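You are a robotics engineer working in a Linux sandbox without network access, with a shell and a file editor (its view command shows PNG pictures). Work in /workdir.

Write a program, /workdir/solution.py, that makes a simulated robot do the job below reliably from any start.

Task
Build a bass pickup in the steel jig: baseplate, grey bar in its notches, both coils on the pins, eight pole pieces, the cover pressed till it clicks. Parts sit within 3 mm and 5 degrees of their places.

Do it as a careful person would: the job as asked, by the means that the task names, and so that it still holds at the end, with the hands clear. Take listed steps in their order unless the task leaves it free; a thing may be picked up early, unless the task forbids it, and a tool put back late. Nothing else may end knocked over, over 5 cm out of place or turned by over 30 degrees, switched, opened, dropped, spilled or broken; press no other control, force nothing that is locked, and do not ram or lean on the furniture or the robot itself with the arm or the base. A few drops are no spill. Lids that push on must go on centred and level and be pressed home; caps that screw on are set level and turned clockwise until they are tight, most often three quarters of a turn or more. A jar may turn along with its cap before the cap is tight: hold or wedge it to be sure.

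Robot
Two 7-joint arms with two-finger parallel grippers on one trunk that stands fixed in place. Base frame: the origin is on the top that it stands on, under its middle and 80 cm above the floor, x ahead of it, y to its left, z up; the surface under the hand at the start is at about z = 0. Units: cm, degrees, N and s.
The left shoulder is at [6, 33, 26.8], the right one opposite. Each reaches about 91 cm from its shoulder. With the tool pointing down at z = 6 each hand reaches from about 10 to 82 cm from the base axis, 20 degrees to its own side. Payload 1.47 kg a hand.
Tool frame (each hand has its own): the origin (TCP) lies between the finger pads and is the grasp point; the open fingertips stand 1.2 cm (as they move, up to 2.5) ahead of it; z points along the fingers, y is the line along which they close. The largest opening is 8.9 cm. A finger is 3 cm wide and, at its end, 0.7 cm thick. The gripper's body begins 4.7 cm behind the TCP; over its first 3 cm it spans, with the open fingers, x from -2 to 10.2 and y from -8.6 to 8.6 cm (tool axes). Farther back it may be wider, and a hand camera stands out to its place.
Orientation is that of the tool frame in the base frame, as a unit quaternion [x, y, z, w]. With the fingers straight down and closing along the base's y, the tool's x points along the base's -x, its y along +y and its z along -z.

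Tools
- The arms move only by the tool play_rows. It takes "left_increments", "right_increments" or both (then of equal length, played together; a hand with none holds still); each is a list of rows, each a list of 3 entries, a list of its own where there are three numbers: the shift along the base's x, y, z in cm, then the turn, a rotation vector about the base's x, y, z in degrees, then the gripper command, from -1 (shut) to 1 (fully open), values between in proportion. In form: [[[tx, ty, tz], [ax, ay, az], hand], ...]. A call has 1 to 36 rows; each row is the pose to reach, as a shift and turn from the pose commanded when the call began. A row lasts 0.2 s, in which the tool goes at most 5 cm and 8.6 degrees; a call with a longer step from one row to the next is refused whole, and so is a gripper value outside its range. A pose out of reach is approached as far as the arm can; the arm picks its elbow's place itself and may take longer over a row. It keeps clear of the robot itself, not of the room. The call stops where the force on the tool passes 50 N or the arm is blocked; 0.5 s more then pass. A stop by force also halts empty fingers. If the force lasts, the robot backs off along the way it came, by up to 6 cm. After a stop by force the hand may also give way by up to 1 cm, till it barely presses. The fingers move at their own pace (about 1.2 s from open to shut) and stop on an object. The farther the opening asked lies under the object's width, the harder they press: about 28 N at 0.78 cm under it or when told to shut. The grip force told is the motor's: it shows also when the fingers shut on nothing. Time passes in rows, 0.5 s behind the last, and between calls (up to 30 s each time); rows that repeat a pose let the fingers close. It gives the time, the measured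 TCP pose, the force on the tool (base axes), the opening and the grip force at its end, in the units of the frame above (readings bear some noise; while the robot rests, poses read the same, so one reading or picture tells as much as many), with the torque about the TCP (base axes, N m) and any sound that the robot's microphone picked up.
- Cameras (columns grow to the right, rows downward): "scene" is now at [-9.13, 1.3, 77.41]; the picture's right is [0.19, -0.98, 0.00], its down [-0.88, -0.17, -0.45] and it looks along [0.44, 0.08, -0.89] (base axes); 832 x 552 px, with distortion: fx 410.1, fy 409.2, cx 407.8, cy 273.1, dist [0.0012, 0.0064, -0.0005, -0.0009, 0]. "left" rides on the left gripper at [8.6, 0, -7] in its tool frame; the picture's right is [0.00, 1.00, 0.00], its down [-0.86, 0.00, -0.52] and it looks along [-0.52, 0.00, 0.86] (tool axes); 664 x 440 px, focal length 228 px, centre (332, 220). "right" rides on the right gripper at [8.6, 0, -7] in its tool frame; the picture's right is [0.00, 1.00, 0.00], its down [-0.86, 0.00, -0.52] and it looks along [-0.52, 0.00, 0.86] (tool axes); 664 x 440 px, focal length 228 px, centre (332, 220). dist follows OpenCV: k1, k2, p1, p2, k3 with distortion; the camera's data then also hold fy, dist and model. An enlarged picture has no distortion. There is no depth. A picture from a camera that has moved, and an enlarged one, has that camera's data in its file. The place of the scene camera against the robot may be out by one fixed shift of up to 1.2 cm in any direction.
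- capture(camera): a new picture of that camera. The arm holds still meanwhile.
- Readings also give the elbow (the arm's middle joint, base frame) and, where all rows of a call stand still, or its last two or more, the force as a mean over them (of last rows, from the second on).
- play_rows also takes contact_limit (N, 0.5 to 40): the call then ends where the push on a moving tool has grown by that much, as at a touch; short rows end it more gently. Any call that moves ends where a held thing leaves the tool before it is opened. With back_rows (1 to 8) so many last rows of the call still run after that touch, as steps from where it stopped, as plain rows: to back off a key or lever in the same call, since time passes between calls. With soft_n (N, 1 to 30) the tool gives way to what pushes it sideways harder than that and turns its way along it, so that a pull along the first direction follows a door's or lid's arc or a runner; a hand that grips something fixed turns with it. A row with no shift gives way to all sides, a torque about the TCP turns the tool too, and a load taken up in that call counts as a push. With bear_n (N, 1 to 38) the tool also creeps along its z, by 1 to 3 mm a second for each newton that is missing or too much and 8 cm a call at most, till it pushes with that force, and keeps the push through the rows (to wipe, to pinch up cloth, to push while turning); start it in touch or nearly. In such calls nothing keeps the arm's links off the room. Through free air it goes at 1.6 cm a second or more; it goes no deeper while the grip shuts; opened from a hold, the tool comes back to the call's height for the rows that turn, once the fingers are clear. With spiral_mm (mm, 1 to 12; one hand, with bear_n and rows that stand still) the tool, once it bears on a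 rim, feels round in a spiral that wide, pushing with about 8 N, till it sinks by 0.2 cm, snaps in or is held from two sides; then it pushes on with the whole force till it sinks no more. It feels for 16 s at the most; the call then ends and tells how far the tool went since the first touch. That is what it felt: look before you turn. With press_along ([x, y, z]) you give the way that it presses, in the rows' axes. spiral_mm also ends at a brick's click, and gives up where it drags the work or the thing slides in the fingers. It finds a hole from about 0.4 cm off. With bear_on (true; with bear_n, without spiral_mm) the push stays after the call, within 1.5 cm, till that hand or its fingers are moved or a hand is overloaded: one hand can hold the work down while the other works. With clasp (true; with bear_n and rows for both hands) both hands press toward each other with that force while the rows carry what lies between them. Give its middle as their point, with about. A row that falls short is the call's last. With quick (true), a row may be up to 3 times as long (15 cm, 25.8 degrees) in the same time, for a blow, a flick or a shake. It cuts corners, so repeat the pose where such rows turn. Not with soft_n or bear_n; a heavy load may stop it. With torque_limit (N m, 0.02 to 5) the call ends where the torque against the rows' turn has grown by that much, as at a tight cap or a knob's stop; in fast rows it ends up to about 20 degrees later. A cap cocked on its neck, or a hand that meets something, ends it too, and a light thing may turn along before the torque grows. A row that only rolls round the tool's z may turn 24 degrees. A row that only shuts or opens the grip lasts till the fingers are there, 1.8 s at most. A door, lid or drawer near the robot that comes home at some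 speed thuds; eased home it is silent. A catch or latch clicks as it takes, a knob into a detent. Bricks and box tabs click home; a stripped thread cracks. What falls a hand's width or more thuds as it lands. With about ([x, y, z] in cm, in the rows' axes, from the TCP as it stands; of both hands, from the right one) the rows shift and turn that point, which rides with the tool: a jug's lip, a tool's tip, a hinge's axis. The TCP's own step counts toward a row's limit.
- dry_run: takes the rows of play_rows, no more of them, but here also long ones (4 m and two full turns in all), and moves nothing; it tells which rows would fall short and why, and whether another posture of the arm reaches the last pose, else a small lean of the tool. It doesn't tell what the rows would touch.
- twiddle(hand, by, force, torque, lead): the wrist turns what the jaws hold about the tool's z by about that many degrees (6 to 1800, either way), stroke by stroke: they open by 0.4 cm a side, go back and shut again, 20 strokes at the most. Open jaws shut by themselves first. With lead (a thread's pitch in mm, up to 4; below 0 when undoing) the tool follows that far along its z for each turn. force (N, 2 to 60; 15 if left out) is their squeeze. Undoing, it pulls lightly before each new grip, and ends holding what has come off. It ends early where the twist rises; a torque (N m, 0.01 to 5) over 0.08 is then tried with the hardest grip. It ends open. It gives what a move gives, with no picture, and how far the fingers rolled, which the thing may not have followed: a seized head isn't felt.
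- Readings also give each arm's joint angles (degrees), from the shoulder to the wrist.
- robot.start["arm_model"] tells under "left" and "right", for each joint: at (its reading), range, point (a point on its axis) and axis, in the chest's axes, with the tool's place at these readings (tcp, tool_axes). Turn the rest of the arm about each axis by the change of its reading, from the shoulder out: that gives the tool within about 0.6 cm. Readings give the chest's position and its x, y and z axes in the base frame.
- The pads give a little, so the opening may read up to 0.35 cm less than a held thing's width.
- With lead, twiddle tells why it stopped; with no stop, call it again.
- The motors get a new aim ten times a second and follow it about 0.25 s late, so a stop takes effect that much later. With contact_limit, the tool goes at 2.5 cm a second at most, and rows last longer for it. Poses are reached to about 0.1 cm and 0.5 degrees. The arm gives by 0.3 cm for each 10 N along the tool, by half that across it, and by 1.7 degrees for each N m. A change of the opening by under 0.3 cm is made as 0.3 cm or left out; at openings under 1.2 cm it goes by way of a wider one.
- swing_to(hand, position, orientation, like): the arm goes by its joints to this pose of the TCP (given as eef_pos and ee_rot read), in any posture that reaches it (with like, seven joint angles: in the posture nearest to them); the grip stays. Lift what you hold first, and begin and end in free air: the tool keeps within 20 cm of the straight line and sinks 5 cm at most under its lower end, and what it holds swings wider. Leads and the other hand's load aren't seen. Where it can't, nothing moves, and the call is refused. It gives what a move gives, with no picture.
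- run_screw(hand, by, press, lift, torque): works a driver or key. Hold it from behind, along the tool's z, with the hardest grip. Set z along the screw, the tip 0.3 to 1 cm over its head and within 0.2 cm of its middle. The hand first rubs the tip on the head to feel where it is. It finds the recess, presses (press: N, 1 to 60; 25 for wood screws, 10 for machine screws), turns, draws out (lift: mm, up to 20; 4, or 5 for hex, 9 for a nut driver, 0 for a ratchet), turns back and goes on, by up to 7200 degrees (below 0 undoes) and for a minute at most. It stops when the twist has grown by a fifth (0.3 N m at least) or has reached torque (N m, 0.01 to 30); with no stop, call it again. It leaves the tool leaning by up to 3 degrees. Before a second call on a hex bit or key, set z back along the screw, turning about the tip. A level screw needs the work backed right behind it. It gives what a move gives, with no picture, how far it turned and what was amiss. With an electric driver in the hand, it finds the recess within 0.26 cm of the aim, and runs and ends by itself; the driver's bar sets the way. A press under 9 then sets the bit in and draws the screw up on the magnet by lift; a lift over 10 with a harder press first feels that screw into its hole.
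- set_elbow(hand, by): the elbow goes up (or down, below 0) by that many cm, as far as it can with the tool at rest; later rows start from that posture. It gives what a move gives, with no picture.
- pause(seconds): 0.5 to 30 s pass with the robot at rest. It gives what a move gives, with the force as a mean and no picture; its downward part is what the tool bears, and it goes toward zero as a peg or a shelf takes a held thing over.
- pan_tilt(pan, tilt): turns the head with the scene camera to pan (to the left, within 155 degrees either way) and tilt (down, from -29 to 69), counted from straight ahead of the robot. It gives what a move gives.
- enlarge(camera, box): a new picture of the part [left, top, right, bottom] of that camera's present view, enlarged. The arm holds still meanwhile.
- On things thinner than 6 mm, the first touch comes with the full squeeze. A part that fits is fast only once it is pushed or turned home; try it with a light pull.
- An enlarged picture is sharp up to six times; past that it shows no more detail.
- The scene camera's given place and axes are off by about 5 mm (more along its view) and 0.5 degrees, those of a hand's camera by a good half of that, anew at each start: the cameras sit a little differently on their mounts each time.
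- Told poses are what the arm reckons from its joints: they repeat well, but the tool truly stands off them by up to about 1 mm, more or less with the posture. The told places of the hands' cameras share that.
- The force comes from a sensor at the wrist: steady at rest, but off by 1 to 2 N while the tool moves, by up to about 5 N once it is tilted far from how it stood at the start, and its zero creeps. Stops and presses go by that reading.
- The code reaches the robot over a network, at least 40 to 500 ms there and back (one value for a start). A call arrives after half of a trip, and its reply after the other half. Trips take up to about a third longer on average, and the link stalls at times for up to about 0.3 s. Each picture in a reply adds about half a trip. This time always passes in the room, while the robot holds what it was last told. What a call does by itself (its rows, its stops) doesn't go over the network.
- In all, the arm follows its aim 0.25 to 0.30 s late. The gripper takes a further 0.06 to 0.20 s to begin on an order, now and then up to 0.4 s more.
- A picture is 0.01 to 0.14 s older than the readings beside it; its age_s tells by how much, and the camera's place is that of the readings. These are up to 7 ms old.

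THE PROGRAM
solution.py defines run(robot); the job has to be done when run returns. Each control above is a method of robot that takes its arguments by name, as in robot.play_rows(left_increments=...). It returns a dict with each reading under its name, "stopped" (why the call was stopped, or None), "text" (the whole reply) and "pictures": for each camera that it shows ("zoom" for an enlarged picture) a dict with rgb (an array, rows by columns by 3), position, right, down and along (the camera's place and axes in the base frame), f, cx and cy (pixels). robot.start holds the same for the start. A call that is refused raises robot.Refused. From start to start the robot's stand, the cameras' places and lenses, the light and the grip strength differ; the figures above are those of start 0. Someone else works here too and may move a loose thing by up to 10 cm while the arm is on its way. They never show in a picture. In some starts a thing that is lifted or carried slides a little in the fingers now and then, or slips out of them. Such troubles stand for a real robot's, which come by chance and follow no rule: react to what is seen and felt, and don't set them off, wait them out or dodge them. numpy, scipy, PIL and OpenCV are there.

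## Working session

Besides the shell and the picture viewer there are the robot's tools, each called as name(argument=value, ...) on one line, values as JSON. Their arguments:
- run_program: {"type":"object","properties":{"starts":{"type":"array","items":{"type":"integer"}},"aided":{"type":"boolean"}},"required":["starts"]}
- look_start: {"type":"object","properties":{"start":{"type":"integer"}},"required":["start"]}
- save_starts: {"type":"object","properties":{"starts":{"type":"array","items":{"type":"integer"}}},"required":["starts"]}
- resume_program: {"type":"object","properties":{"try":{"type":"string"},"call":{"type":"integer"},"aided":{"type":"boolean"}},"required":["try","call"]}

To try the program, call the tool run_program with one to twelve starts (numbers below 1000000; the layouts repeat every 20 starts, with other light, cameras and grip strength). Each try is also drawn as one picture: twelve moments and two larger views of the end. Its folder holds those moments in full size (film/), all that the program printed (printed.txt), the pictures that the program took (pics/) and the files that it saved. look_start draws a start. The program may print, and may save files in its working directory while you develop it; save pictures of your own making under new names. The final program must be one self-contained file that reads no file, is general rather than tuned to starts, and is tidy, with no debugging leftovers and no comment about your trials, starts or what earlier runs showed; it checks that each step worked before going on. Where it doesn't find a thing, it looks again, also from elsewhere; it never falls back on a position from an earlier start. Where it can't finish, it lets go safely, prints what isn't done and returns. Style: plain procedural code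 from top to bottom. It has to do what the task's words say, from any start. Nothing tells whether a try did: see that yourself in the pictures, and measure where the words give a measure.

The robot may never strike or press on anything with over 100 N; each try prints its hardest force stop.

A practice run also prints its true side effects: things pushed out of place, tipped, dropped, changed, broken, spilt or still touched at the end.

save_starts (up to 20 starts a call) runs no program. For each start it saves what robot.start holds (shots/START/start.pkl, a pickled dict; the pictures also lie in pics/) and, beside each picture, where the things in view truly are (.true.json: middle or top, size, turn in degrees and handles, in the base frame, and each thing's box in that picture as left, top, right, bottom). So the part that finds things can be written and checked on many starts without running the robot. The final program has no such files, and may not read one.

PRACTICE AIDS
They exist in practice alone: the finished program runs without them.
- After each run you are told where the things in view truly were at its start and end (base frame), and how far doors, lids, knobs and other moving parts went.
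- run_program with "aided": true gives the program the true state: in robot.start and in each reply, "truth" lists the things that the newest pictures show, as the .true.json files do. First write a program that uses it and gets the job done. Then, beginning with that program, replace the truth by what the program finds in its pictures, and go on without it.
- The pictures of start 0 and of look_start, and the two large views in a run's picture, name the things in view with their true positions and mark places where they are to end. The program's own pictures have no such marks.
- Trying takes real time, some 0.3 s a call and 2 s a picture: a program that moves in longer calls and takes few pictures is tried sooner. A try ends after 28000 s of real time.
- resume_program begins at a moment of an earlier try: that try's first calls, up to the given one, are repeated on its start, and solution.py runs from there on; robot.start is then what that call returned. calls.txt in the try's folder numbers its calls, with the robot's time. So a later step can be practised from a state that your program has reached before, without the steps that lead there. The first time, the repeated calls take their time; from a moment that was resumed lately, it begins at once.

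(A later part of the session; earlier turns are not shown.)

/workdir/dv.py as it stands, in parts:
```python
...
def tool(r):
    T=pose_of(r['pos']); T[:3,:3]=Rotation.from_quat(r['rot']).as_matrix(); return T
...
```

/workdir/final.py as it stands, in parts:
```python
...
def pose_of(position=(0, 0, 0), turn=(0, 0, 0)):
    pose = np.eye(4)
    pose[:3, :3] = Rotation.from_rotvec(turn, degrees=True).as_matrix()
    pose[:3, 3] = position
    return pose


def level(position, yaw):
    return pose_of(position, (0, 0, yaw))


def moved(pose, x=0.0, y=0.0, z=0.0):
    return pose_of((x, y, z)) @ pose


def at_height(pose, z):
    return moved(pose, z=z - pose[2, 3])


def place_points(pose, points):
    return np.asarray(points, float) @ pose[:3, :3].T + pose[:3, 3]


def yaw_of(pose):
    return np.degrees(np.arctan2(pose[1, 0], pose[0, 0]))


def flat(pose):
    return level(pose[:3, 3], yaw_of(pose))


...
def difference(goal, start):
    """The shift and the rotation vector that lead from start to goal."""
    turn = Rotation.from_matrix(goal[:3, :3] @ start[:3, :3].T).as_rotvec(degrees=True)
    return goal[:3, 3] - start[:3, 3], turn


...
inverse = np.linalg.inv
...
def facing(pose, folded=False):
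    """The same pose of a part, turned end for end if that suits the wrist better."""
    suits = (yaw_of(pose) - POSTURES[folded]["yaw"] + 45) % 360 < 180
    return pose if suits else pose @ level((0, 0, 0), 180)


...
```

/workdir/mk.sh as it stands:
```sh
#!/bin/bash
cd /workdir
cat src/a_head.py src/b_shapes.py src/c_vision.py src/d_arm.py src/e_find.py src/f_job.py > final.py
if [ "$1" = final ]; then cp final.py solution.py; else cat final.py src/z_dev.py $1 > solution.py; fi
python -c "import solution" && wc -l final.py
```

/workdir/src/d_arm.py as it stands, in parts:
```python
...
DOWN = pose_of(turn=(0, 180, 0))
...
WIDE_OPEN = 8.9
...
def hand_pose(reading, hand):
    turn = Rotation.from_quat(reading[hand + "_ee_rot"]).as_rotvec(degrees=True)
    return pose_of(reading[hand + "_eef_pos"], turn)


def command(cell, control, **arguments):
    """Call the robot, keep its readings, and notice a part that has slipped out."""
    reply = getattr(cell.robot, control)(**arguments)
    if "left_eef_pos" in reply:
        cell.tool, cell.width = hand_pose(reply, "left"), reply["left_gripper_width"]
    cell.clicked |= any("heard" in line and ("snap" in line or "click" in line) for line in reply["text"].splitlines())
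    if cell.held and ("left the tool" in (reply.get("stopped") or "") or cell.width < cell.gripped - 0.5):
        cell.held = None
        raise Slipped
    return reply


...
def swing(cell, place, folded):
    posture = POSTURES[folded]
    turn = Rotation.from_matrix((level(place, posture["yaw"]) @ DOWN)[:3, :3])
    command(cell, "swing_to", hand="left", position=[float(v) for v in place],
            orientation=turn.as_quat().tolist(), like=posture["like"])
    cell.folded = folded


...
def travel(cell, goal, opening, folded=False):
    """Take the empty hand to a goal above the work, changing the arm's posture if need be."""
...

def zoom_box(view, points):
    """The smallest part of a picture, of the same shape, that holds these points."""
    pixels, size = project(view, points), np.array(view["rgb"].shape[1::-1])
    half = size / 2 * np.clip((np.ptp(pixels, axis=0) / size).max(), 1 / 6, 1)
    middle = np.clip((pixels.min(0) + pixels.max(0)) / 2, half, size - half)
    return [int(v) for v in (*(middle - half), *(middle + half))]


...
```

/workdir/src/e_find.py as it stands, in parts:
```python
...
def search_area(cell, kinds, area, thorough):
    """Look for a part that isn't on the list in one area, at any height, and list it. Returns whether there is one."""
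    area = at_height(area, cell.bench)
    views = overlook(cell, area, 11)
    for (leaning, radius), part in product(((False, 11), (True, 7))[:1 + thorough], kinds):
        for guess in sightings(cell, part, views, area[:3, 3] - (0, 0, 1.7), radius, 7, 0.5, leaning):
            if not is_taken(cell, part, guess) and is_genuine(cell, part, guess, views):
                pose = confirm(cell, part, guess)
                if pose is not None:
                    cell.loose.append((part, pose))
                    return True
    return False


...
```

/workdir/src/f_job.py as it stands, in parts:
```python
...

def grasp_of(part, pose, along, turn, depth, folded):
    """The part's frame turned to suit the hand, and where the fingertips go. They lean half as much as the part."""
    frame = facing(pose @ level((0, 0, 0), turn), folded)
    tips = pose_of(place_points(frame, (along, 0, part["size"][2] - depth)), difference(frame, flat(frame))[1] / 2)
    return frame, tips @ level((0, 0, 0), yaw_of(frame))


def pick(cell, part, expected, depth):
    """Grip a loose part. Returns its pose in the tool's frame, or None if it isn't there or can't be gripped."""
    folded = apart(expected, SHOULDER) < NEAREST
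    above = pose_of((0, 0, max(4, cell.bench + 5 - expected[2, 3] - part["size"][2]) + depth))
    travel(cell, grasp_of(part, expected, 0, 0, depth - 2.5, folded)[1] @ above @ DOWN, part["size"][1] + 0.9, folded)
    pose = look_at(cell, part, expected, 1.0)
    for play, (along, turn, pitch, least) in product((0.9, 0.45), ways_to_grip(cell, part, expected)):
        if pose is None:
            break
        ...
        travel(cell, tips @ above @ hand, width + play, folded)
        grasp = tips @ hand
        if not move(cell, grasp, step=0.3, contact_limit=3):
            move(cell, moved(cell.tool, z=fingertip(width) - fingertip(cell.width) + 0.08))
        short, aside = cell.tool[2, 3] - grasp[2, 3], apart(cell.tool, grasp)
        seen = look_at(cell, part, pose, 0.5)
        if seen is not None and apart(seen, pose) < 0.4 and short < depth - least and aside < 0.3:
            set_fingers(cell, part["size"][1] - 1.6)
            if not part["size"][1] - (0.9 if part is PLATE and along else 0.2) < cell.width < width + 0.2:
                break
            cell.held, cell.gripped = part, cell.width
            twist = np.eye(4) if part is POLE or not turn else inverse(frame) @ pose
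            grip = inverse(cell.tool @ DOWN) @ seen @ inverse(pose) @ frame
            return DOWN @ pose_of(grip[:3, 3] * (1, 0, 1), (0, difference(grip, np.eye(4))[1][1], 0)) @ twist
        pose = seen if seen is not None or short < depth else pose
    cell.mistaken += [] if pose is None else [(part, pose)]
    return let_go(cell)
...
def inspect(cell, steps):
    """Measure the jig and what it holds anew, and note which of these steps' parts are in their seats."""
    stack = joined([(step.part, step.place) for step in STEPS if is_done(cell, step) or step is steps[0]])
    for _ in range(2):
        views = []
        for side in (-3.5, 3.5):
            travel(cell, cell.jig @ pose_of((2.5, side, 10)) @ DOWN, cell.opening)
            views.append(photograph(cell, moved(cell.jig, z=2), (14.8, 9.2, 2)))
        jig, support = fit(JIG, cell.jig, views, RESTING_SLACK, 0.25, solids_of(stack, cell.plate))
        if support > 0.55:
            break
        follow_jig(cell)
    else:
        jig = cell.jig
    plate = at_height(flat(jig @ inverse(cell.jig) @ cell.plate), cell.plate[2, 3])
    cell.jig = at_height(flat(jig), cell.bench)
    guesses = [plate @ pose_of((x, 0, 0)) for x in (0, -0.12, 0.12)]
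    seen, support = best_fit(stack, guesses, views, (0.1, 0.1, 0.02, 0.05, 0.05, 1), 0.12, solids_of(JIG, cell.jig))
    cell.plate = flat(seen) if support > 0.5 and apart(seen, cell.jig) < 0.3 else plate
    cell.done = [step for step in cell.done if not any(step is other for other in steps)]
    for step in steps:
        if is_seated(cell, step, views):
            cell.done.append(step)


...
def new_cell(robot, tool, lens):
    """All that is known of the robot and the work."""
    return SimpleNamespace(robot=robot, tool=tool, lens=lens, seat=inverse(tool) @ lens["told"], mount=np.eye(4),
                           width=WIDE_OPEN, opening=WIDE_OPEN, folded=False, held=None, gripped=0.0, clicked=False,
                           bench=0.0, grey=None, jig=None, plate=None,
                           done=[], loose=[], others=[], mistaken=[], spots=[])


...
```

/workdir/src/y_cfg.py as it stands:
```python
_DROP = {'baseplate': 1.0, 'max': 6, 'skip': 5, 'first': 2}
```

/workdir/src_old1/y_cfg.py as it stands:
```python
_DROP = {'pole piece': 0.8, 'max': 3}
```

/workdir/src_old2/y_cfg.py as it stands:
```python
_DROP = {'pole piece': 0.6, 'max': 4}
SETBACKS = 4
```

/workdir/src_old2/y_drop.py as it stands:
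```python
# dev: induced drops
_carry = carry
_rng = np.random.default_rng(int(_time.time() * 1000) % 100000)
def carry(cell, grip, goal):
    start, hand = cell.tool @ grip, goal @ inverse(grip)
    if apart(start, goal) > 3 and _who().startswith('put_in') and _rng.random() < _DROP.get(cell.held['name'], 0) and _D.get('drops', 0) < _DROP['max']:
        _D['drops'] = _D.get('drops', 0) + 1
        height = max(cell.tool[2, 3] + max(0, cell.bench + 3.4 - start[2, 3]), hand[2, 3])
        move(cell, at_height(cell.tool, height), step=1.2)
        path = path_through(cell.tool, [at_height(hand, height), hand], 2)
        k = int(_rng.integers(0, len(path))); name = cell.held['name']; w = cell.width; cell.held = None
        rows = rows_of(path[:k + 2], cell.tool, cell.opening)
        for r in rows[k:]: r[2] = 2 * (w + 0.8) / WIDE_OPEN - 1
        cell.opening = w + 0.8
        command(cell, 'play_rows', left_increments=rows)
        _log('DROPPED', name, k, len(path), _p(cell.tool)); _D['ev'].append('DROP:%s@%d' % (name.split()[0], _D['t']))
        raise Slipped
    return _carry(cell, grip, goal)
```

```bash
cd /workdir && python - <<'EOF'
p='src/d_arm.py'; s=open(p).read()
s=s.replace('''        cell.tool, cell.width = hand_pose(reply, "left"), reply["left_gripper_width"]
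''','''        cell.tool, cell.width = hand_pose(reply, "left"), reply["left_gripper_width"]
        cell.joints = reply["left_joint angles"]
''')
s=s.replace('''def zoom_box(view''','''def keep_posture(cell):
    """The elbow wanders over many moves. If it has gone far, swing back to the usual posture above the jig."""
    if not cell.folded and abs(cell.joints[2]) > 45:
        travel(cell, moved(cell.jig, z=18) @ DOWN, cell.opening)
        swing(cell, cell.tool[:3, 3], folded=False)


def zoom_box(view''')
open(p,'w').write(s)
p='src/e_find.py'; s=open(p).read()
s=s.replace('''    area = at_height(area, cell.bench)
    views = overlook''','''    keep_posture(cell)
    area = at_height(area, cell.bench)
    views = overlook''')
open(p,'w').write(s)
p='src/f_job.py'; s=open(p).read()
s=s.replace('''step is steps[0]])
    for _ in range(2):
''','''step is steps[0]])
    keep_posture(cell)
    for _ in range(2):
''')
s=s.replace("width=WIDE_OPEN, opening=WIDE_OPEN, folded=False, held=None,","joints=robot.start[\"left_joint angles\"], folded=False, width=WIDE_OPEN, opening=WIDE_OPEN,\n                           held=None,")
open(p,'w').write(s)
EOF
python mkres.py 029_start29 168 "inspect(cell, POLE_STEPS[::-1])" && echo "_DROP = {'cover': 1.0, 'max': 4, 'skip': 1, 'first': 1}" > src/y_cfg.py && ./mk.sh "src/y_drop.py src/y_res.py src/y_cfg.py"; cat src/y_res.py | cut -c1-200 | tail -8
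```

```text
1076 final.py
    cell.width = cell.opening = robot.start['left_gripper_width']; cell.mount = np.array([[0.999996, 0.002596, -0.001247, -0.170363], [-0.0026, 0.99999, -0.003621, -0.049581], [0.001238, 0.003625, 0.9
    cell.jig = np.array([[-0.00113, -0.999999, 0.0, 28.167162], [0.999999, -0.00113, 0.0, 3.324121], [0.0, 0.0, 1.0, 1.571921], [0.0, 0.0, 0.0, 1.0]]); cell.plate = np.array([[-0.001296, -0.999999, 0.
    cell.loose = [(_PARTS['cover'], np.array([[1.0, 1.1e-05, 0.0, 33.017412], [-1.1e-05, 1.0, 0.0, -10.028679], [0.0, 0.0, 1.0, 1.571921], [0.0, 0.0, 0.0, 1.0]]))]
    cell.others = [(_PARTS['cover'], np.array([[-0.0018, -0.999998, 0.001152, 34.928918], [0.999997, -0.001802, -0.001424, -20.059928], [0.001426, 0.00115, 0.999998, 1.9156], [0.0, 0.0, 0.0, 1.0]]))]
    cell.spots = [np.array([[-0.000223, -1.0, 0.0, 34.703274], [1.0, -0.000223, 0.0, 26.508112], [0.0, 0.0, 1.0, 1.571921], [0.0, 0.0, 0.0, 1.0]]), np.array([[0.000841, -1.0, 0.0, 26.683588], [1.0, 0.
    inspect(cell, POLE_STEPS[::-1])
    try: build(cell); print('built', cell.clicked)
    except (Stuck, robot.Refused) as e: print('stuck', e)
```

resume_program(try="029_start29", call=477)

```text
start 29: the program ran to its end; ended at 2516 s after 459 calls; force stops 0; side effects: none; picture: runs/035_start29/film.png
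truly, at the start (base frame, cm): brass baseplate middle [34.7, 26.5, 2.5], turned -90.0 degrees; grey bar middle [20.8, 26.5, 2.6], turned -90.0 degrees; copper coil middle [26.7, 26.5, 2.2], turned -90.0 degrees; copper coil middle [31.7, 16.0, 2.2], turned 0.0 degrees; pole piece middle [20.7, -9.0, 2.7], turned -90.0 degrees; pole piece middle [20.7, -13.2, 2.7], turned -90.0 degrees; pole piece middle [20.7, -17.4, 2.7], turned -90.0 degrees; pole piece middle [20.7, -21.6, 2.7], turned -90.0 degrees; pole piece middle [24.9, -9.0, 2.7], turned -90.0 degrees; pole piece middle [24.9, -13.2, 2.7], turned -90.0 degrees; pole piece middle [24.9, -17.4, 2.7], turned -90.0 degrees; pole piece middle [24.9, -21.6, 2.7], turned -90.0 degrees; black pickup cover middle [33.0, -10.0, 2.7], turned 0.0 degrees; black neck bolt middle [45.0, 29.0, 4.0], turned -98.0 degrees; pencil middle [47.5, 12.0, 0.8], turned -82.0 degrees; mahogany trial block middle [45.0, 29.0, 1.8], turned -98.0 degrees
truly, at the end (base frame, cm): brass baseplate middle [28.2, 3.5, 4.3], turned -90.0 degrees; grey bar middle [33.1, 11.8, 2.8], turned -65.0 degrees; copper coil middle [27.1, 26.4, 2.2], turned -89.0 degrees; copper coil middle [31.8, 16.4, 2.2], turned 0.0 degrees; pole piece middle [26.8, 0.5, 4.9], turned -90.0 degrees; pole piece middle [26.7, 2.4, 4.9], turned -89.0 degrees; pole piece middle [26.8, 4.3, 4.9], turned -92.0 degrees; pole piece middle [26.8, 6.4, 4.9], turned -90.0 degrees; pole piece middle [29.2, 0.4, 4.9], turned -89.0 degrees; pole piece middle [29.3, 2.6, 4.9], turned -92.0 degrees; pole piece middle [29.3, 4.3, 4.9], turned -91.0 degrees; pole piece middle [29.4, 6.4, 4.9], turned -91.0 degrees; black pickup cover middle [33.0, -10.1, 2.7], turned 0.0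 degrees; black neck bolt middle [45.0, 29.0, 4.0], turned -98.0 degrees; mahogany trial block middle [45.0, 29.0, 1.8], turned -98.0 degrees; pencil middle [47.5, 12.0, 0.8], turned -82.0 degrees
truly, parts that move: left bench drawer slides from 0 (shut) to 340 (open) mm: 0 at the start, 0 to 0 on the way, 0 at the end; right bench drawer slides from 0 (shut) to 340 (open) mm: 0 at the start, 0 to 0 on the way, 0 at the end
stuck no pole piece can be found
t 2515.1 real 1766 pics 227
```

```bash
cd /workdir && echo "_DROP = {'cover': 1.0, 'max': 3, 'skip': 1, 'first': 1}" > src/y_cfg.py && ./mk.sh "src/y_drop.py src/y_cfg.py"
```

```text
1076 final.py
```

run_program(starts=[31,32,34])

```text
start 31: the program ran to its end; ended at 690 s after 333 calls; force stops 0; side effects: none; picture: runs/036_start31/film.png
truly, at the start (base frame, cm): brass baseplate middle [34.7, 21.5, 2.5], turned -90.0 degrees; grey bar middle [20.8, 21.5, 2.6], turned -90.0 degrees; copper coil middle [26.7, 21.5, 2.2], turned -90.0 degrees; copper coil middle [31.7, 11.0, 2.2], turned 0.0 degrees; pole piece middle [20.7, -14.0, 2.7], turned -90.0 degrees; pole piece middle [20.7, -18.2, 2.7], turned -90.0 degrees; pole piece middle [20.7, -22.4, 2.7], turned -90.0 degrees; pole piece middle [20.7, -26.6, 2.7], turned -90.0 degrees; pole piece middle [24.9, -14.0, 2.7], turned -90.0 degrees; pole piece middle [24.9, -18.2, 2.7], turned -90.0 degrees; pole piece middle [24.9, -22.4, 2.7], turned -90.0 degrees; pole piece middle [24.9, -26.6, 2.7], turned -90.0 degrees; black pickup cover middle [33.0, -15.0, 2.7], turned 0.0 degrees; black neck bolt middle [45.0, 24.0, 4.0], turned -98.0 degrees; pencil middle [47.5, 7.0, 0.8], turned -82.0 degrees; steel pickup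 jig middle [28.2, -1.5, 2.7], turned -90.0 degrees
truly, at the end (base frame, cm): brass baseplate middle [28.3, -1.8, 4.3], turned -90.0 degrees; grey bar middle [28.3, -1.8, 4.1], turned -90.0 degrees; copper coil middle [27.0, -1.7, 5.0], turned -90.0 degrees; copper coil middle [29.5, -1.7, 5.0], turned -90.0 degrees; pole piece middle [27.1, -4.6, 4.9], turned -91.0 degrees; pole piece middle [27.0, -2.7, 4.9], turned -90.0 degrees; pole piece middle [27.0, -0.8, 4.9], turned -90.0 degrees; pole piece middle [27.0, 1.1, 4.9], turned -92.0 degrees; pole piece middle [29.6, -4.6, 4.9], turned -90.0 degrees; pole piece middle [29.6, -2.7, 4.9], turned -89.0 degrees; pole piece middle [29.5, -0.8, 4.9], turned -90.0 degrees; pole piece middle [29.5, 1.1, 4.9], turned -90.0 degrees; black pickup cover middle [28.3, -1.8, 4.9], turned -90.0 degrees; steel pickup jig middle [28.2, -1.7, 2.7], turned -90.0 degrees; pickup assembly board middle [28.3, -1.7, 2.3], turned -90.0 degrees; cardboard sheet middle [33.8, -2.1, 0.2], turned -89.0 degrees
truly, parts that move: left bench drawer slides from 0 (shut) to 340 (open) mm: 0 at the start, 0 to 0 on the way, 0 at the end; right bench drawer slides from 0 (shut) to 340 (open) mm: 0 at the start, 0 to 0 on the way, 0 at the end
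The pickup is built and its cover has clicked.
t 690.1 real 1101 pics 99 slip@109 lost:baseplate@113 pole8:spiral DROP:cover@577 lost:cover@582 DROP:cover@670

start 32: the program ran to its end; ended at 1036 s after 456 calls; force stops 0; side effects: none; picture: runs/036_start32/film.png
truly, at the start (base frame, cm): brass baseplate middle [34.7, 36.5, 2.5], turned -90.0 degrees; grey bar middle [20.8, 36.5, 2.6], turned -90.0 degrees; copper coil middle [26.7, 36.5, 2.2], turned -90.0 degrees; copper coil middle [31.7, 26.0, 2.2], turned 0.0 degrees; pole piece middle [20.7, 1.0, 2.7], turned -90.0 degrees; pole piece middle [20.7, -3.2, 2.7], turned -90.0 degrees; pole piece middle [20.7, -7.4, 2.7], turned -90.0 degrees; pole piece middle [20.7, -11.6, 2.7], turned -90.0 degrees; pole piece middle [24.9, 1.0, 2.7], turned -90.0 degrees; pole piece middle [24.9, -3.2, 2.7], turned -90.0 degrees; pole piece middle [24.9, -7.4, 2.7], turned -90.0 degrees; pole piece middle [24.9, -11.6, 2.7], turned -90.0 degrees; black pickup cover middle [33.0, 0.0, 2.7], turned 0.0 degrees; black neck bolt middle [45.0, 39.0, 4.0], turned -98.0 degrees; mahogany trial block middle [45.0, 39.0, 1.8], turned -98.0 degrees; steel threaded insert middle [42.5, 0.0, 1.0], turned -70.0 degrees
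truly, at the end (base frame, cm): brass baseplate middle [28.3, 13.4, 4.3], turned -90.0 degrees; copper coil middle [27.0, 13.4, 5.0], turned -90.0 degrees; copper coil middle [29.5, 13.4, 5.0], turned -90.0 degrees; pole piece middle [27.0, 10.6, 4.9], turned -91.0 degrees; pole piece middle [27.0, 12.5, 4.9], turned -90.0 degrees; pole piece middle [27.0, 14.3, 4.9], turned -89.0 degrees; pole piece middle [27.0, 16.2, 4.9], turned -90.0 degrees; pole piece middle [29.5, 10.6, 4.9], turned -91.0 degrees; pole piece middle [29.5, 12.5, 4.9], turned -71.0 degrees; pole piece middle [29.6, 14.4, 4.9], turned -89.0 degrees; pole piece middle [29.6, 16.3, 4.9], turned -88.0 degrees; black pickup cover middle [28.3, 13.4, 4.9], turned -90.0 degrees; steel pickup jig middle [28.3, 13.4, 2.7], turned -90.0 degrees; pickup assembly board middle [28.3, 13.4, 2.3], turned -90.0 degrees; cardboard sheet middle [33.8, 13.0, 0.2], turned -89.0 degrees; brass threaded insert middle [45.5, 8.5, 1.0], turned -70.0 degrees
truly, parts that move: left bench drawer slides from 0 (shut) to 340 (open) mm: 0 at the start, 0 to 0 on the way, 0 at the end; right bench drawer slides from 0 (shut) to 340 (open) mm: 0 at the start, 0 to 0 on the way, 0 at the end
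The pickup is built and its cover has clicked.
t 1035.7 real 1683 pics 147 slip@125 lost:baseplate@135 bar:spiral slip@320 lost:coil@325 second coil:spiral slip@468 lost:pole piece@473 pole4:spiral DROP:cover@734 lost:cover@740 slip@803 lost:cover@809 DROP:cover@859 lost:cover@862 DROP:cover@915 lost:cover@921

start 34: the program ran to its end; ended at 2796 s after 1038 calls; force stops 0; side effects: none; picture: runs/036_start34/film.png
truly, at the start (base frame, cm): brass baseplate middle [34.7, 36.5, 2.5], turned -90.0 degrees; grey bar middle [20.8, 36.5, 2.6], turned -90.0 degrees; copper coil middle [26.7, 36.5, 2.2], turned -90.0 degrees; copper coil middle [31.7, 26.0, 2.2], turned 0.0 degrees; pole piece middle [20.7, 1.0, 2.7], turned -90.0 degrees; pole piece middle [20.7, -3.2, 2.7], turned -90.0 degrees; pole piece middle [20.7, -7.4, 2.7], turned -90.0 degrees; pole piece middle [20.7, -11.6, 2.7], turned -90.0 degrees; pole piece middle [24.9, 1.0, 2.7], turned -90.0 degrees; pole piece middle [24.9, -3.2, 2.7], turned -90.0 degrees; pole piece middle [24.9, -7.4, 2.7], turned -90.0 degrees; pole piece middle [24.9, -11.6, 2.7], turned -90.0 degrees; black pickup cover middle [33.0, 0.0, 2.7], turned 0.0 degrees; black neck bolt middle [45.0, 39.0, 4.0], turned -98.0 degrees; mahogany trial block middle [45.0, 39.0, 1.8], turned -98.0 degrees; yellow cloth middle [30.7, 55.9, 2.0], its own corners [[34.4, 57.6, 0.1], [28.1, 64.8, 0.1], [34.8, 58.8, 0.1], [28.2, 44.6, 0.4]], 23% lying open
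truly, at the end (base frame, cm): brass baseplate middle [28.2, 13.4, 4.3], turned -90.0 degrees; copper coil middle [26.9, 13.4, 5.0], turned -90.0 degrees; copper coil middle [29.4, 13.4, 5.0], turned -90.0 degrees; pole piece middle [26.9, 10.6, 4.9], turned -89.0 degrees; pole piece middle [26.9, 12.5, 4.9], turned -90.0 degrees; pole piece middle [26.9, 14.4, 4.9], turned -91.0 degrees; pole piece middle [26.9, 16.3, 4.9], turned -89.0 degrees; pole piece middle [29.5, 10.6, 4.9], turned -90.0 degrees; pole piece middle [29.5, 12.5, 4.9], turned -91.0 degrees; pole piece middle [29.5, 14.4, 4.9], turned -90.0 degrees; pole piece middle [29.5, 16.3, 4.9], turned -90.0 degrees; black pickup cover middle [28.2, 13.4, 4.9], turned -90.0 degrees; steel pickup jig middle [28.2, 13.4, 2.7], turned -90.0 degrees; pickup assembly board middle [28.2, 13.4, 2.3], turned -90.0 degrees; cardboard sheet middle [33.8, 13.0, 0.2], turned -89.0 degrees; brass threaded insert middle [45.5, 8.5, 1.0], turned -70.0 degrees
truly, parts that move: left bench drawer slides from 0 (shut) to 340 (open) mm: 0 at the start, 0 to 0 on the way, 0 at the end; right bench drawer slides from 0 (shut) to 340 (open) mm: 0 at the start, 0 to 0 on the way, 0 at the end
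The pickup is built and its cover has clicked.
t 2795.9 real 4488 pics 432 DROP:cover@513 lost:cover@516 DROP:cover@577 lost:cover@583 lost:cover@650 lost:cover@1163 lost:cover@1652 lost:cover@2151 DROP:cover@2683 lost:cover@2688
```

```bash
cd /workdir && awk '/DROPPED/{c++} c>=2' runs/036_start34/log.txt | grep -v 'overlook\|FAKE' | cut -c1-130 | head -110
```

```text
578 DROPPED cover 9 11 (28.27 10.93 9.67 y-89.9 t0.9)
579    . set_fingers<let_go  (28.27 10.93 9.67 y90.1 t0.9) w 7.39 F [0.1, -0.3, -0.1]   [24, -19, 22, 159, 12, 38, -54]
580    . let_go<fit_part  (28.25 10.88 11.59 y90.1 t0.9) w 7.39 F [0.1, -0.4, 0.1]   [25, -22, 21, 158, 12, 43, -55]
582    . travel<inspect  (31.70 15.94 11.58 y90.2 t0.2) w 7.39 F [0.0, 0.0, 0.2]   [20, -22, 14, 158, 8, 43, -62]
582 PIC 87 inspect<build
583    . travel<inspect  (24.76 15.93 11.59 y90.0 t0.1) w 7.39 F [0.1, 0.2, 0.3]   [26, -37, 19, 168, 15, 49, -59]
583 PIC 88 inspect<build
583   fit inspect<build jig 0.62 (28.23 13.41 1.59 y89.9 t0.0) d [-0.02 -0.01 -0.  ] [ 0.  -0.  -0.1]
583   best inspect<build stack 0.24 (28.17 13.47 3.45 y89.9 t0.0) d [-0.    0.01 -0.01] [ 0.  -0.   0.1]
583   fit is_seated<is_seated cover 0.30 (28.13 13.45 3.99 y89.8 t0.4) d [-0.04 -0.01  0.13] [ 0.2 -0.4 -0.1]
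590   found cover 0.91/0.87 (28.89 12.71 5.51 y91.2 t21.2) ok
626   best confirm<confirm cover 0.91 (28.89 12.73 5.50 y91.2 t21.3) d [ 0.    0.02 -0.01] [ 0.   0.1 -0. ]
626   found cover 0.91/0.86 (28.89 12.73 5.50 y91.2 t21.3) ok
626 CONFIRM cover weak 0.86 (28.89 12.73 5.50 y91.2 t21.3)
626 CHOSE cover (28.89 12.73 5.50 y91.2 t21.3)
634    . travel<pick  (30.88 11.88 13.89 y91.6 t10.9) w 6.47 F [0.2, 0.1, 0.3]   [20, -13, 18, 144, 8, 59, -55]
634 PIC 95 look_at<pick
634   best look_at<pick cover 0.87 (28.91 12.69 5.48 y91.2 t21.2) d [ 0.02 -0.04 -0.02] [-0. -0.  0.]
636    . travel<pick  (30.39 12.09 13.72 y91.7 t10.7) w 6.47 F [0.3, -0.2, 0.4]   [20, -14, 18, 145, 8, 59, -55]
641    . pick<fit_part  (29.41 12.42 8.08 y91.6 t10.4) w 6.47 F [0.0, 0.0, 0.1]   [21, -8, 19, 151, 8, 47, -54]
641 PIC 96 look_at<pick
641   best look_at<pick cover 0.89 (28.91 12.73 5.50 y91.1 t21.2) d [0.   0.04 0.01] [-0.  -0.  -0.1]
644    . set_fingers<pick  (29.43 12.43 8.09 y91.6 t10.4) w 5.8 F [0.3, 0.0, 0.4]   [21, -8, 19, 151, 8, 47, -54]
646    . set_fingers<let_go  (29.43 12.43 8.09 y91.6 t10.4) w 6.72 F [-0.2, 0.0, 0.3]   [21, -8, 19, 151, 8, 47, -54]
646    . let_go<pick  (29.40 12.40 11.60 y91.8 t10.3) w 6.72 F [0.4, -0.3, 0.7]   [21, -14, 19, 149, 9, 54, -55]
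648    . travel<inspect  (31.72 15.95 11.59 y89.9 t0.1) w 6.72 F [0.0, -0.1, -0.1]   [18, -22, 17, 158, 9, 44, -63]
648 PIC 97 inspect<build
650    . travel<inspect  (24.78 15.89 11.49 y89.9 t0.2) w 6.72 F [0.2, 0.1, 0.2]   [26, -37, 19, 168, 15, 48, -59]
650 PIC 98 inspect<build
650   fit inspect<build jig 0.62 (28.24 13.41 1.59 y90.0 t0.0) d [ 0.01  0.   -0.  ] [-0.  -0.   0.1]
650   best inspect<build stack 0.26 (28.20 13.48 3.45 y89.8 t0.0) d [ 0.01  0.02 -0.  ] [ 0.  -0.  -0.1]
650   fit is_seated<is_seated cover 0.28 (28.15 13.46 4.00 y89.8 t0.3) d [-0.03 -0.    0.15] [ 0.1 -0.2 -0.2]
657   found cover 0.69/0.42 (28.78 14.61 5.81 y90.5 t21.1) ok
693   best confirm<confirm cover 0.91 (28.78 12.78 5.48 y90.4 t21.0) d [ 0.   -1.84 -0.33] [ 0.4 -0.3 -0.2]
693   found cover 0.91/0.80 (28.78 12.78 5.48 y90.4 t21.0) ok
693 CONFIRM cover weak 0.80 None
693   found cover 0.69/0.53 (28.82 10.85 5.23 y90.6 t20.8) ok
702   best confirm<confirm cover 0.91 (28.79 12.77 5.49 y90.4 t21.4) d [-0.02  1.92  0.26] [ 0.8  0.3 -0.1]
702   found cover 0.91/0.85 (28.79 12.77 5.49 y90.4 t21.4) ok
702 CONFIRM cover weak 0.85 None
860    . travel<keep_posture  (28.23 13.47 19.53 y90.0 t0.1) w 8.88 F [-0.1, -0.3, 0.0]   [14, -37, 25, 152, 16, 63, -63]
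861    . swing<keep_posture swing_to (28.28 13.43 19.50 y89.9 t0.1) w 8.88 F [0.4, 0.2, 0.1]   [44, -33, -3, 152, -2, 61, -47]
939   found cover 0.53/0.31 (23.17 -13.98 -0.10 y0.3 t0.2) ok
961   best confirm<confirm cover 0.41 (23.17 -14.42 0.80 y-0.3 t2.0) d [ 0.   -0.43  0.9 ] [ 1.2 -1.4 -0.6]
961 CONFIRM cover weak -1.00 None
961   found cover 0.52/0.32 (22.30 -13.93 -0.19 y0.4 t0.2) ok
971   best confirm<confirm cover 0.33 (22.16 -14.35 0.60 y-0.3 t1.2) d [-0.15 -0.42  0.79] [ 0.6 -1.  -0.6]
971 CONFIRM cover weak -1.00 None
1004    . travel<keep_posture  (28.17 13.39 19.56 y90.0 t0.2) w 8.88 F [-0.3, -0.3, 0.4]   [54, -34, -12, 152, -7, 61, -42]
1005    . swing<keep_posture swing_to (28.18 13.40 19.58 y90.0 t0.2) w 8.88 F [-0.4, 0.2, 0.5]   [44, -33, -2, 152, -2, 61, -47]
1078   found cover 0.55/0.30 (47.28 61.25 0.48 y168.2 t0.0) ok
1097   best confirm<confirm cover 0.39 (47.51 62.42 0.46 y168.8 t14.1) d [ 0.23  1.18 -0.02] [13.6 -3.5  0.7]
1097 CONFIRM cover weak -1.00 None
1109   found cover 0.94/0.89 (28.78 12.74 5.51 y90.5 t21.1) ok
1142   best confirm<confirm cover 0.92 (28.78 12.77 5.50 y90.4 t21.3) d [ 0.    0.03 -0.02] [ 0.2  0.1 -0. ]
1142   found cover 0.92/0.86 (28.78 12.77 5.50 y90.4 t21.3) ok
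1142 CONFIRM cover weak 0.86 (28.78 12.77 5.50 y90.4 t21.3)
1142 CHOSE cover (28.78 12.77 5.50 y90.4 t21.3)
1148    . travel<pick  (30.74 11.85 13.90 y90.7 t10.5) w 6.47 F [-0.4, 0.1, 0.2]   [5, -15, 34, 144, 12, 60, -59]
1148 PIC 168 look_at<pick
1148   best look_at<pick cover 0.85 (28.80 12.76 5.49 y90.4 t21.3) d [ 0.01 -0.01 -0.01] [-0.  0. -0.]
1150    . travel<pick  (30.26 12.17 13.61 y90.8 t10.5) w 6.47 F [-0.3, -0.4, 0.4]   [3, -16, 35, 145, 14, 59, -61]
1155    . pick<fit_part  (29.32 12.53 8.10 y90.7 t10.9) w 6.47 F [-0.4, -0.3, 0.0]   [3, -10, 38, 151, 11, 48, -58]
1155 PIC 169 look_at<pick
1155   best look_at<pick cover 0.90 (28.80 12.78 5.50 y90.4 t21.3) d [0.   0.02 0.01] [-0. -0. -0.]
1158    . set_fingers<pick  (29.36 12.52 8.14 y90.7 t10.7) w 5.8 F [0.0, -0.4, 0.1]   [3, -10, 38, 151, 11, 48, -58]
1159    . set_fingers<let_go  (29.36 12.52 8.13 y90.7 t10.7) w 6.69 F [-0.4, -0.3, 0.4]   [3, -10, 38, 151, 11, 48, -58]
1160    . let_go<pick  (29.34 12.48 11.54 y90.7 t10.7) w 6.69 F [-0.2, -0.2, 0.1]   [4, -15, 36, 148, 14, 55, -60]
1162    . travel<inspect  (31.71 15.96 11.65 y89.8 t0.3) w 6.69 F [-0.7, -0.3, 0.4]   [5, -24, 30, 158, 17, 45, -69]
1162 PIC 170 inspect<build
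1164    . travel<inspect  (24.77 15.93 11.57 y89.8 t0.5) w 6.69 F [-0.4, -0.2, 0.0]   [15, -40, 32, 167, 26, 51, -67]
1164 PIC 171 inspect<build
1164   fit inspect<build jig 0.62 (28.28 13.41 1.60 y90.0 t0.0) d [ 0.04 -0.01  0.01] [-0.  0.  0.]
1164   best inspect<build stack 0.25 (28.19 13.47 3.45 y89.9 t0.0) d [-0.03  0.02 -0.01] [ 0.  -0.  -0.1]
1164   fit is_seated<is_seated cover 0.31 (28.15 13.35 3.98 y90.3 t0.9) d [-0.07 -0.1   0.13] [-0.7 -0.6  0.3]
1170   found cover 0.69/0.49 (28.68 10.91 5.21 y89.4 t21.1) ok
1203   best confirm<confirm cover 0.74 (28.78 12.75 5.55 y89.3 t20.1) d [0.1  1.84 0.34] [ 0.2 -1.2 -0.4]
1203   found cover 0.74/0.70 (28.78 12.75 5.55 y89.3 t20.1) ok
1203 CONFIRM cover weak 0.70 None
1203   found cover 0.68/0.43 (28.71 14.65 5.81 y89.5 t21.1) ok
1212   best confirm<confirm cover 0.93 (28.70 12.81 5.47 y89.4 t21.0) d [-0.01 -1.84 -0.34] [ 0.3 -0.2 -0.1]
1212   found cover 0.93/0.92 (28.70 12.81 5.47 y89.4 t21.0) ok
1212 CONFIRM cover weak 0.92 None
1212   found cover 0.52/0.27 (28.81 12.16 6.50 y90.0 t17.2) ok
1221   best confirm<confirm cover 0.89 (28.71 12.79 5.50 y89.5 t21.1) d [-0.1   0.63 -1.  ] [ 8.6  1.9 -0.3]
1221   found cover 0.89/0.87 (28.71 12.79 5.50 y89.5 t21.1) ok
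1221 CONFIRM cover weak 0.87 None
1313    . travel<keep_posture  (28.24 13.35 19.57 y90.1 t0.3) w 8.88 F [-0.6, 0.0, 0.5]   [7, -39, 31, 152, 21, 64, -67]
1315    . swing<keep_posture swing_to (28.25 13.40 19.60 y89.8 t0.0) w 8.88 F [-0.7, -0.1, 0.5]   [44, -33, -2, 152, -1, 61, -48]
1421   found cover 0.54/0.29 (23.13 -13.97 -0.14 y0.3 t0.2) ok
1439   best confirm<confirm cover 0.39 (23.12 -14.41 0.67 y-0.2 t0.9) d [-0.02 -0.44  0.82] [ 0.4 -0.7 -0.5]
1439 CONFIRM cover weak -1.00 None
1439   found cover 0.52/0.30 (22.27 -13.93 -0.23 y0.3 t0.1) ok
1448   best confirm<confirm cover 0.39 (22.74 -14.11 -1.02 y1.1 t9.4) d [ 0.47 -0.18 -0.79] [-8.9  3.3  1.1]
1448 CONFIRM cover weak -1.00 None
1448   found cover 0.51/0.30 (24.29 -14.17 0.22 y0.4 t0.2) ok
1457   best confirm<confirm cover 0.33 (24.29 -14.20 0.33 y0.9 t1.5) d [-0.   -0.03  0.11] [0.6 1.2 0.5]
1457 CONFIRM cover weak -1.00 None
1457   found cover 0.50/0.18 (27.03 -14.03 -0.04 y-0.2 t0.3) ok
1466   best confirm<confirm cover 0.33 (27.12 -13.93 -0.32 y-0.5 t1.6) d [ 0.09  0.1  -0.29] [-1.6 -0.9 -0.4]
1466 CONFIRM cover weak -1.00 None
1493    . travel<keep_posture  (28.17 13.38 19.57 y90.3 t0.3) w 8.88 F [-0.5, -0.6, 0.4]   [46, -34, -4, 152, -2, 61, -46]
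1494    . swing<keep_posture swing_to (28.26 13.38 19.60 y89.8 t0.0) w 8.88 F [-0.2, -0.4, 0.4]   [44, -33, -3, 152, -2, 61, -47]
1559   found cover 0.59/0.35 (47.39 61.92 0.27 y170.3 t0.0) ok
1577   best confirm<confirm cover 0.39 (47.41 61.56 -0.59 y169.6 t11.0) d [ 0.02 -0.36 -0.86] [-11.    0.8  -0.8]
1577 CONFIRM cover weak -1.00 None
1577   found cover 0.51/0.32 (47.32 60.16 2.33 y169.6 t0.0) ok
1586   best confirm<confirm cover 0.45 (47.19 61.14 0.63 y170.7 t8.9) d [-0.13  0.98 -1.7 ] [-8.4  2.9  1.2]
1586 CONFIRM cover weak -1.00 None
1597   found cover 0.94/0.90 (28.70 12.78 5.51 y89.5 t21.1) ok
```

```bash
cd /workdir && python - <<'EOF'
p='src/f_job.py'; s=open(p).read()
old=s[s.index('def grasp_of'):s.index('def pick(')]
new='''def grasp_of(part, pose, along, turn, depth, folded):
    """The part's frame turned to suit the hand, and where the fingertips go.
    They lean sideways with the part, and half as much lengthways."""
    frame = facing(pose @ level((0, 0, 0), turn), folded)
    lean = difference(inverse(flat(frame)) @ frame, np.eye(4))[1] * (1, 0.5, 0)
    return frame, level(place_points(frame, (along, 0, part["size"][2] - depth)), yaw_of(frame)) @ pose_of(turn=lean)


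'''
s=s.replace(old,new)
s=s.replace('< cell.width < width + 0.2:','< cell.width < 1.05 * width + 0.15:')
open(p,'w').write(s)
EOF
awk '/DROPPED/{c++} c>=2' runs/036_start34/log.txt | grep -v 'overlook\|FAKE' | awk '$1>2620' | cut -c1-130 | head -60
```

```text
2636   best confirm<confirm cover 0.91 (28.46 12.89 5.48 y87.3 t20.6) d [ 0.02 -0.   -0.  ] [ 0.  -0.2 -0.1]
2636   found cover 0.91/0.89 (28.46 12.89 5.48 y87.3 t20.6) ok
2636 CONFIRM cover weak 0.89 (28.46 12.89 5.48 y87.3 t20.6)
2636 CHOSE cover (28.46 12.89 5.48 y87.3 t20.6)
2644    . travel<pick  (30.29 11.85 13.87 y87.9 t10.4) w 6.47 F [-0.1, -0.4, 0.6]   [27, -14, 13, 145, 6, 59, -56]
2644 PIC 414 look_at<pick
2644   best look_at<pick cover 0.86 (28.49 12.89 5.47 y87.3 t20.6) d [ 0.03  0.   -0.01] [-0.  0. -0.]
2647    . travel<pick  (29.91 12.10 13.64 y87.4 t10.1) w 6.47 F [-0.8, -0.5, 0.6]   [27, -14, 13, 146, 6, 58, -57]
2651    . pick<fit_part  (29.00 12.60 8.05 y87.9 t10.2) w 6.47 F [-0.6, -0.4, 0.7]   [27, -9, 13, 152, 6, 47, -56]
2651 PIC 415 look_at<pick
2651   best look_at<pick cover 0.91 (28.50 12.90 5.48 y87.3 t20.6) d [0.01 0.01 0.01] [ 0. -0.  0.]
2654    . set_fingers<pick  (29.02 12.60 8.09 y87.9 t10.1) w 5.77 F [0.1, -0.6, 0.8]   [27, -9, 13, 152, 6, 47, -56]
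2656    . carry<carry  (28.90 12.68 9.60 y87.9 t10.1) w 5.77 F [-0.1, -0.5, 0.0]   [27, -11, 13, 151, 6, 50, -56]
2659    . carry<carry  (34.86 36.64 9.45 y89.9 t4.4) w 5.77 F [-0.7, -0.3, 0.1]   [7, -22, -18, 162, -4, 40, -97]
2665    . set_aside<fit_part  (34.75 36.61 4.73 y89.9 t4.8) w 5.77 F [-1.1, -0.3, 1.1] 26 force on the tool changed  [10, -12, -21
2667    . set_fingers<let_go  (34.75 36.62 4.73 y89.7 t4.9) w 6.69 F [-0.8, -0.2, 0.3]   [10, -12, -21, 165, 1, 27, -102]
2668    . let_go<set_aside  (34.70 36.55 11.58 y89.9 t4.8) w 6.69 F [-0.6, -0.5, 0.1]   [6, -27, -18, 161, -4, 45, -96]
2668 CHOSE cover (34.76 36.46 1.59 y89.9 t0.0)
2670    . travel<pick  (34.79 36.49 10.35 y89.8 t0.3) w 6.41 F [-0.6, -0.6, 0.2]   [6, -24, -14, 162, -8, 42, -91]
2670 PIC 416 look_at<pick
2670   best look_at<pick cover 0.96 (34.80 36.48 1.60 y89.5 t0.0) d [0.04 0.02 0.01] [ 0.   0.  -0.4]
2672    . travel<pick  (34.80 36.47 9.90 y89.6 t0.0) w 6.41 F [-0.7, -0.5, 0.4]   [6, -23, -14, 163, -8, 40, -91]
2676    . pick<fit_part  (34.79 36.49 4.27 y89.6 t0.0) w 6.41 F [-0.5, -0.6, 0.4]   [7, -11, -16, 165, -7, 26, -92]
2676 PIC 417 look_at<pick
2676   best look_at<pick cover 0.94 (34.78 36.47 1.61 y89.5 t0.0) d [-0.02 -0.    0.  ] [-0.  0. -0.]
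2679    . set_fingers<pick  (34.80 36.49 4.29 y89.6 t0.0) w 5.57 F [-0.2, -0.4, 0.9]   [7, -11, -16, 165, -7, 26, -92]
2681    . carry<put_in  (34.81 36.45 9.69 y89.6 t0.0) w 5.57 F [-0.3, -0.1, -0.1]   [6, -23, -14, 163, -8, 40, -91]
2683    . carry<put_in  (30.37 21.18 9.70 y89.7 t0.2) w 6.33 F [-0.3, -0.1, 0.5]   [22, -28, 4, 167, 3, 41, -67]
2683 DROPPED cover 6 13 (30.37 21.18 9.70 y-90.3 t0.2)
2684    . set_fingers<let_go  (30.37 21.16 9.64 y89.7 t0.2) w 7.2 F [-0.6, -0.1, 0.6]   [22, -27, 4, 167, 3, 41, -67]
2685    . let_go<fit_part  (30.35 21.18 11.60 y89.7 t0.3) w 7.2 F [-0.4, -0.4, 0.9]   [22, -31, 4, 165, 3, 45, -67]
2687    . travel<inspect  (31.82 15.90 11.58 y89.7 t0.5) w 7.2 F [-0.6, -0.1, 0.0]   [25, -21, 9, 158, 4, 44, -60]
2687 PIC 418 inspect<build
2689    . travel<inspect  (24.76 15.88 11.64 y90.3 t0.3) w 7.2 F [-0.5, -0.6, 0.4]   [32, -36, 12, 168, 10, 48, -54]
2689 PIC 419 inspect<build
2689   fit inspect<build jig 0.86 (28.21 13.44 1.60 y90.0 t0.0) d [-0.05  0.02  0.01] [-0.  -0.   0.1]
2689   best inspect<build stack 0.76 (28.17 13.52 3.46 y90.0 t0.0) d [0.02 0.04 0.01] [ 0.  -0.   0.1]
2689   fit is_seated<is_seated cover 0.60 (28.18 13.52 3.73 y90.1 t2.0) d [ 0.01 -0.   -0.13] [-1.5 -1.4  0.1]
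2696   found cover 0.91/0.83 (30.84 23.77 2.89 y90.5 t12.9) ok
2732   best confirm<confirm cover 0.95 (30.83 23.79 2.87 y90.5 t12.9) d [-0.01  0.03 -0.02] [ 0.1  0.2 -0. ]
2732   found cover 0.95/0.93 (30.83 23.79 2.87 y90.5 t12.9) ok
2732 CONFIRM cover weak 0.93 (30.83 23.79 2.87 y90.5 t12.9)
2732 CHOSE cover (30.83 23.79 2.87 y90.5 t12.9)
2738    . travel<pick  (31.24 24.95 11.52 y90.3 t6.7) w 6.47 F [-0.5, -0.6, 0.4]   [21, -31, -8, 165, 3, 47, -78]
2738 PIC 426 look_at<pick
2738   best look_at<pick cover 0.92 (30.86 23.81 2.87 y90.6 t12.9) d [0.03 0.02 0.  ] [ 0. -0.  0.]
2740    . travel<pick  (31.25 24.71 11.16 y90.3 t6.4) w 6.47 F [-0.3, -0.7, 0.4]   [21, -31, -8, 166, 3, 45, -78]
2745    . pick<fit_part  (30.99 24.20 5.49 y90.8 t6.4) w 6.47 F [-0.7, -0.4, 0.1]   [24, -19, -9, 170, 7, 30, -80]
2745 PIC 427 look_at<pick
2745   best look_at<pick cover 0.92 (30.83 23.82 2.88 y90.5 t12.9) d [-0.02  0.01  0.01] [-0. -0. -0.]
2747    . set_fingers<pick  (31.00 24.20 5.51 y90.6 t6.4) w 5.6 F [-0.4, -0.4, 0.5]   [24, -19, -9, 170, 7, 30, -80]
2749    . carry<carry  (31.00 24.24 9.47 y90.6 t6.4) w 5.6 F [-0.2, -0.5, -0.1]   [22, -28, -8, 168, 4, 41, -77]
2751    . carry<carry  (34.69 36.22 9.39 y89.8 t6.0) w 5.6 F [-0.4, -0.3, 0.4]   [7, -22, -11, 163, -16, 40, -81]
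2758    . set_aside<fit_part  (34.78 36.32 4.38 y89.9 t6.0) w 5.6 F [-0.5, 0.2, 1.1] 28 force on the tool changed  [6, -11, -12, 1
2759    . set_fingers<let_go  (34.78 36.27 4.38 y89.8 t6.0) w 6.52 F [-0.8, -0.6, 0.6]   [6, -11, -12, 165, -19, 27, -79]
2760    . let_go<set_aside  (34.72 36.26 11.63 y89.9 t6.1) w 6.52 F [-0.6, -0.2, 0.5]   [7, -27, -11, 162, -16, 45, -82]
2760 CHOSE cover (34.77 36.50 1.59 y89.9 t0.0)
2762    . travel<pick  (34.81 36.55 10.27 y89.8 t0.2) w 6.52 F [-0.3, -0.2, 0.4]   [8, -24, -17, 162, -10, 41, -90]
2762 PIC 428 look_at<pick
2762   best look_at<pick cover 0.95 (34.83 36.40 1.60 y90.0 t0.0) d [ 0.06 -0.09  0.01] [0.  0.  0.1]
```

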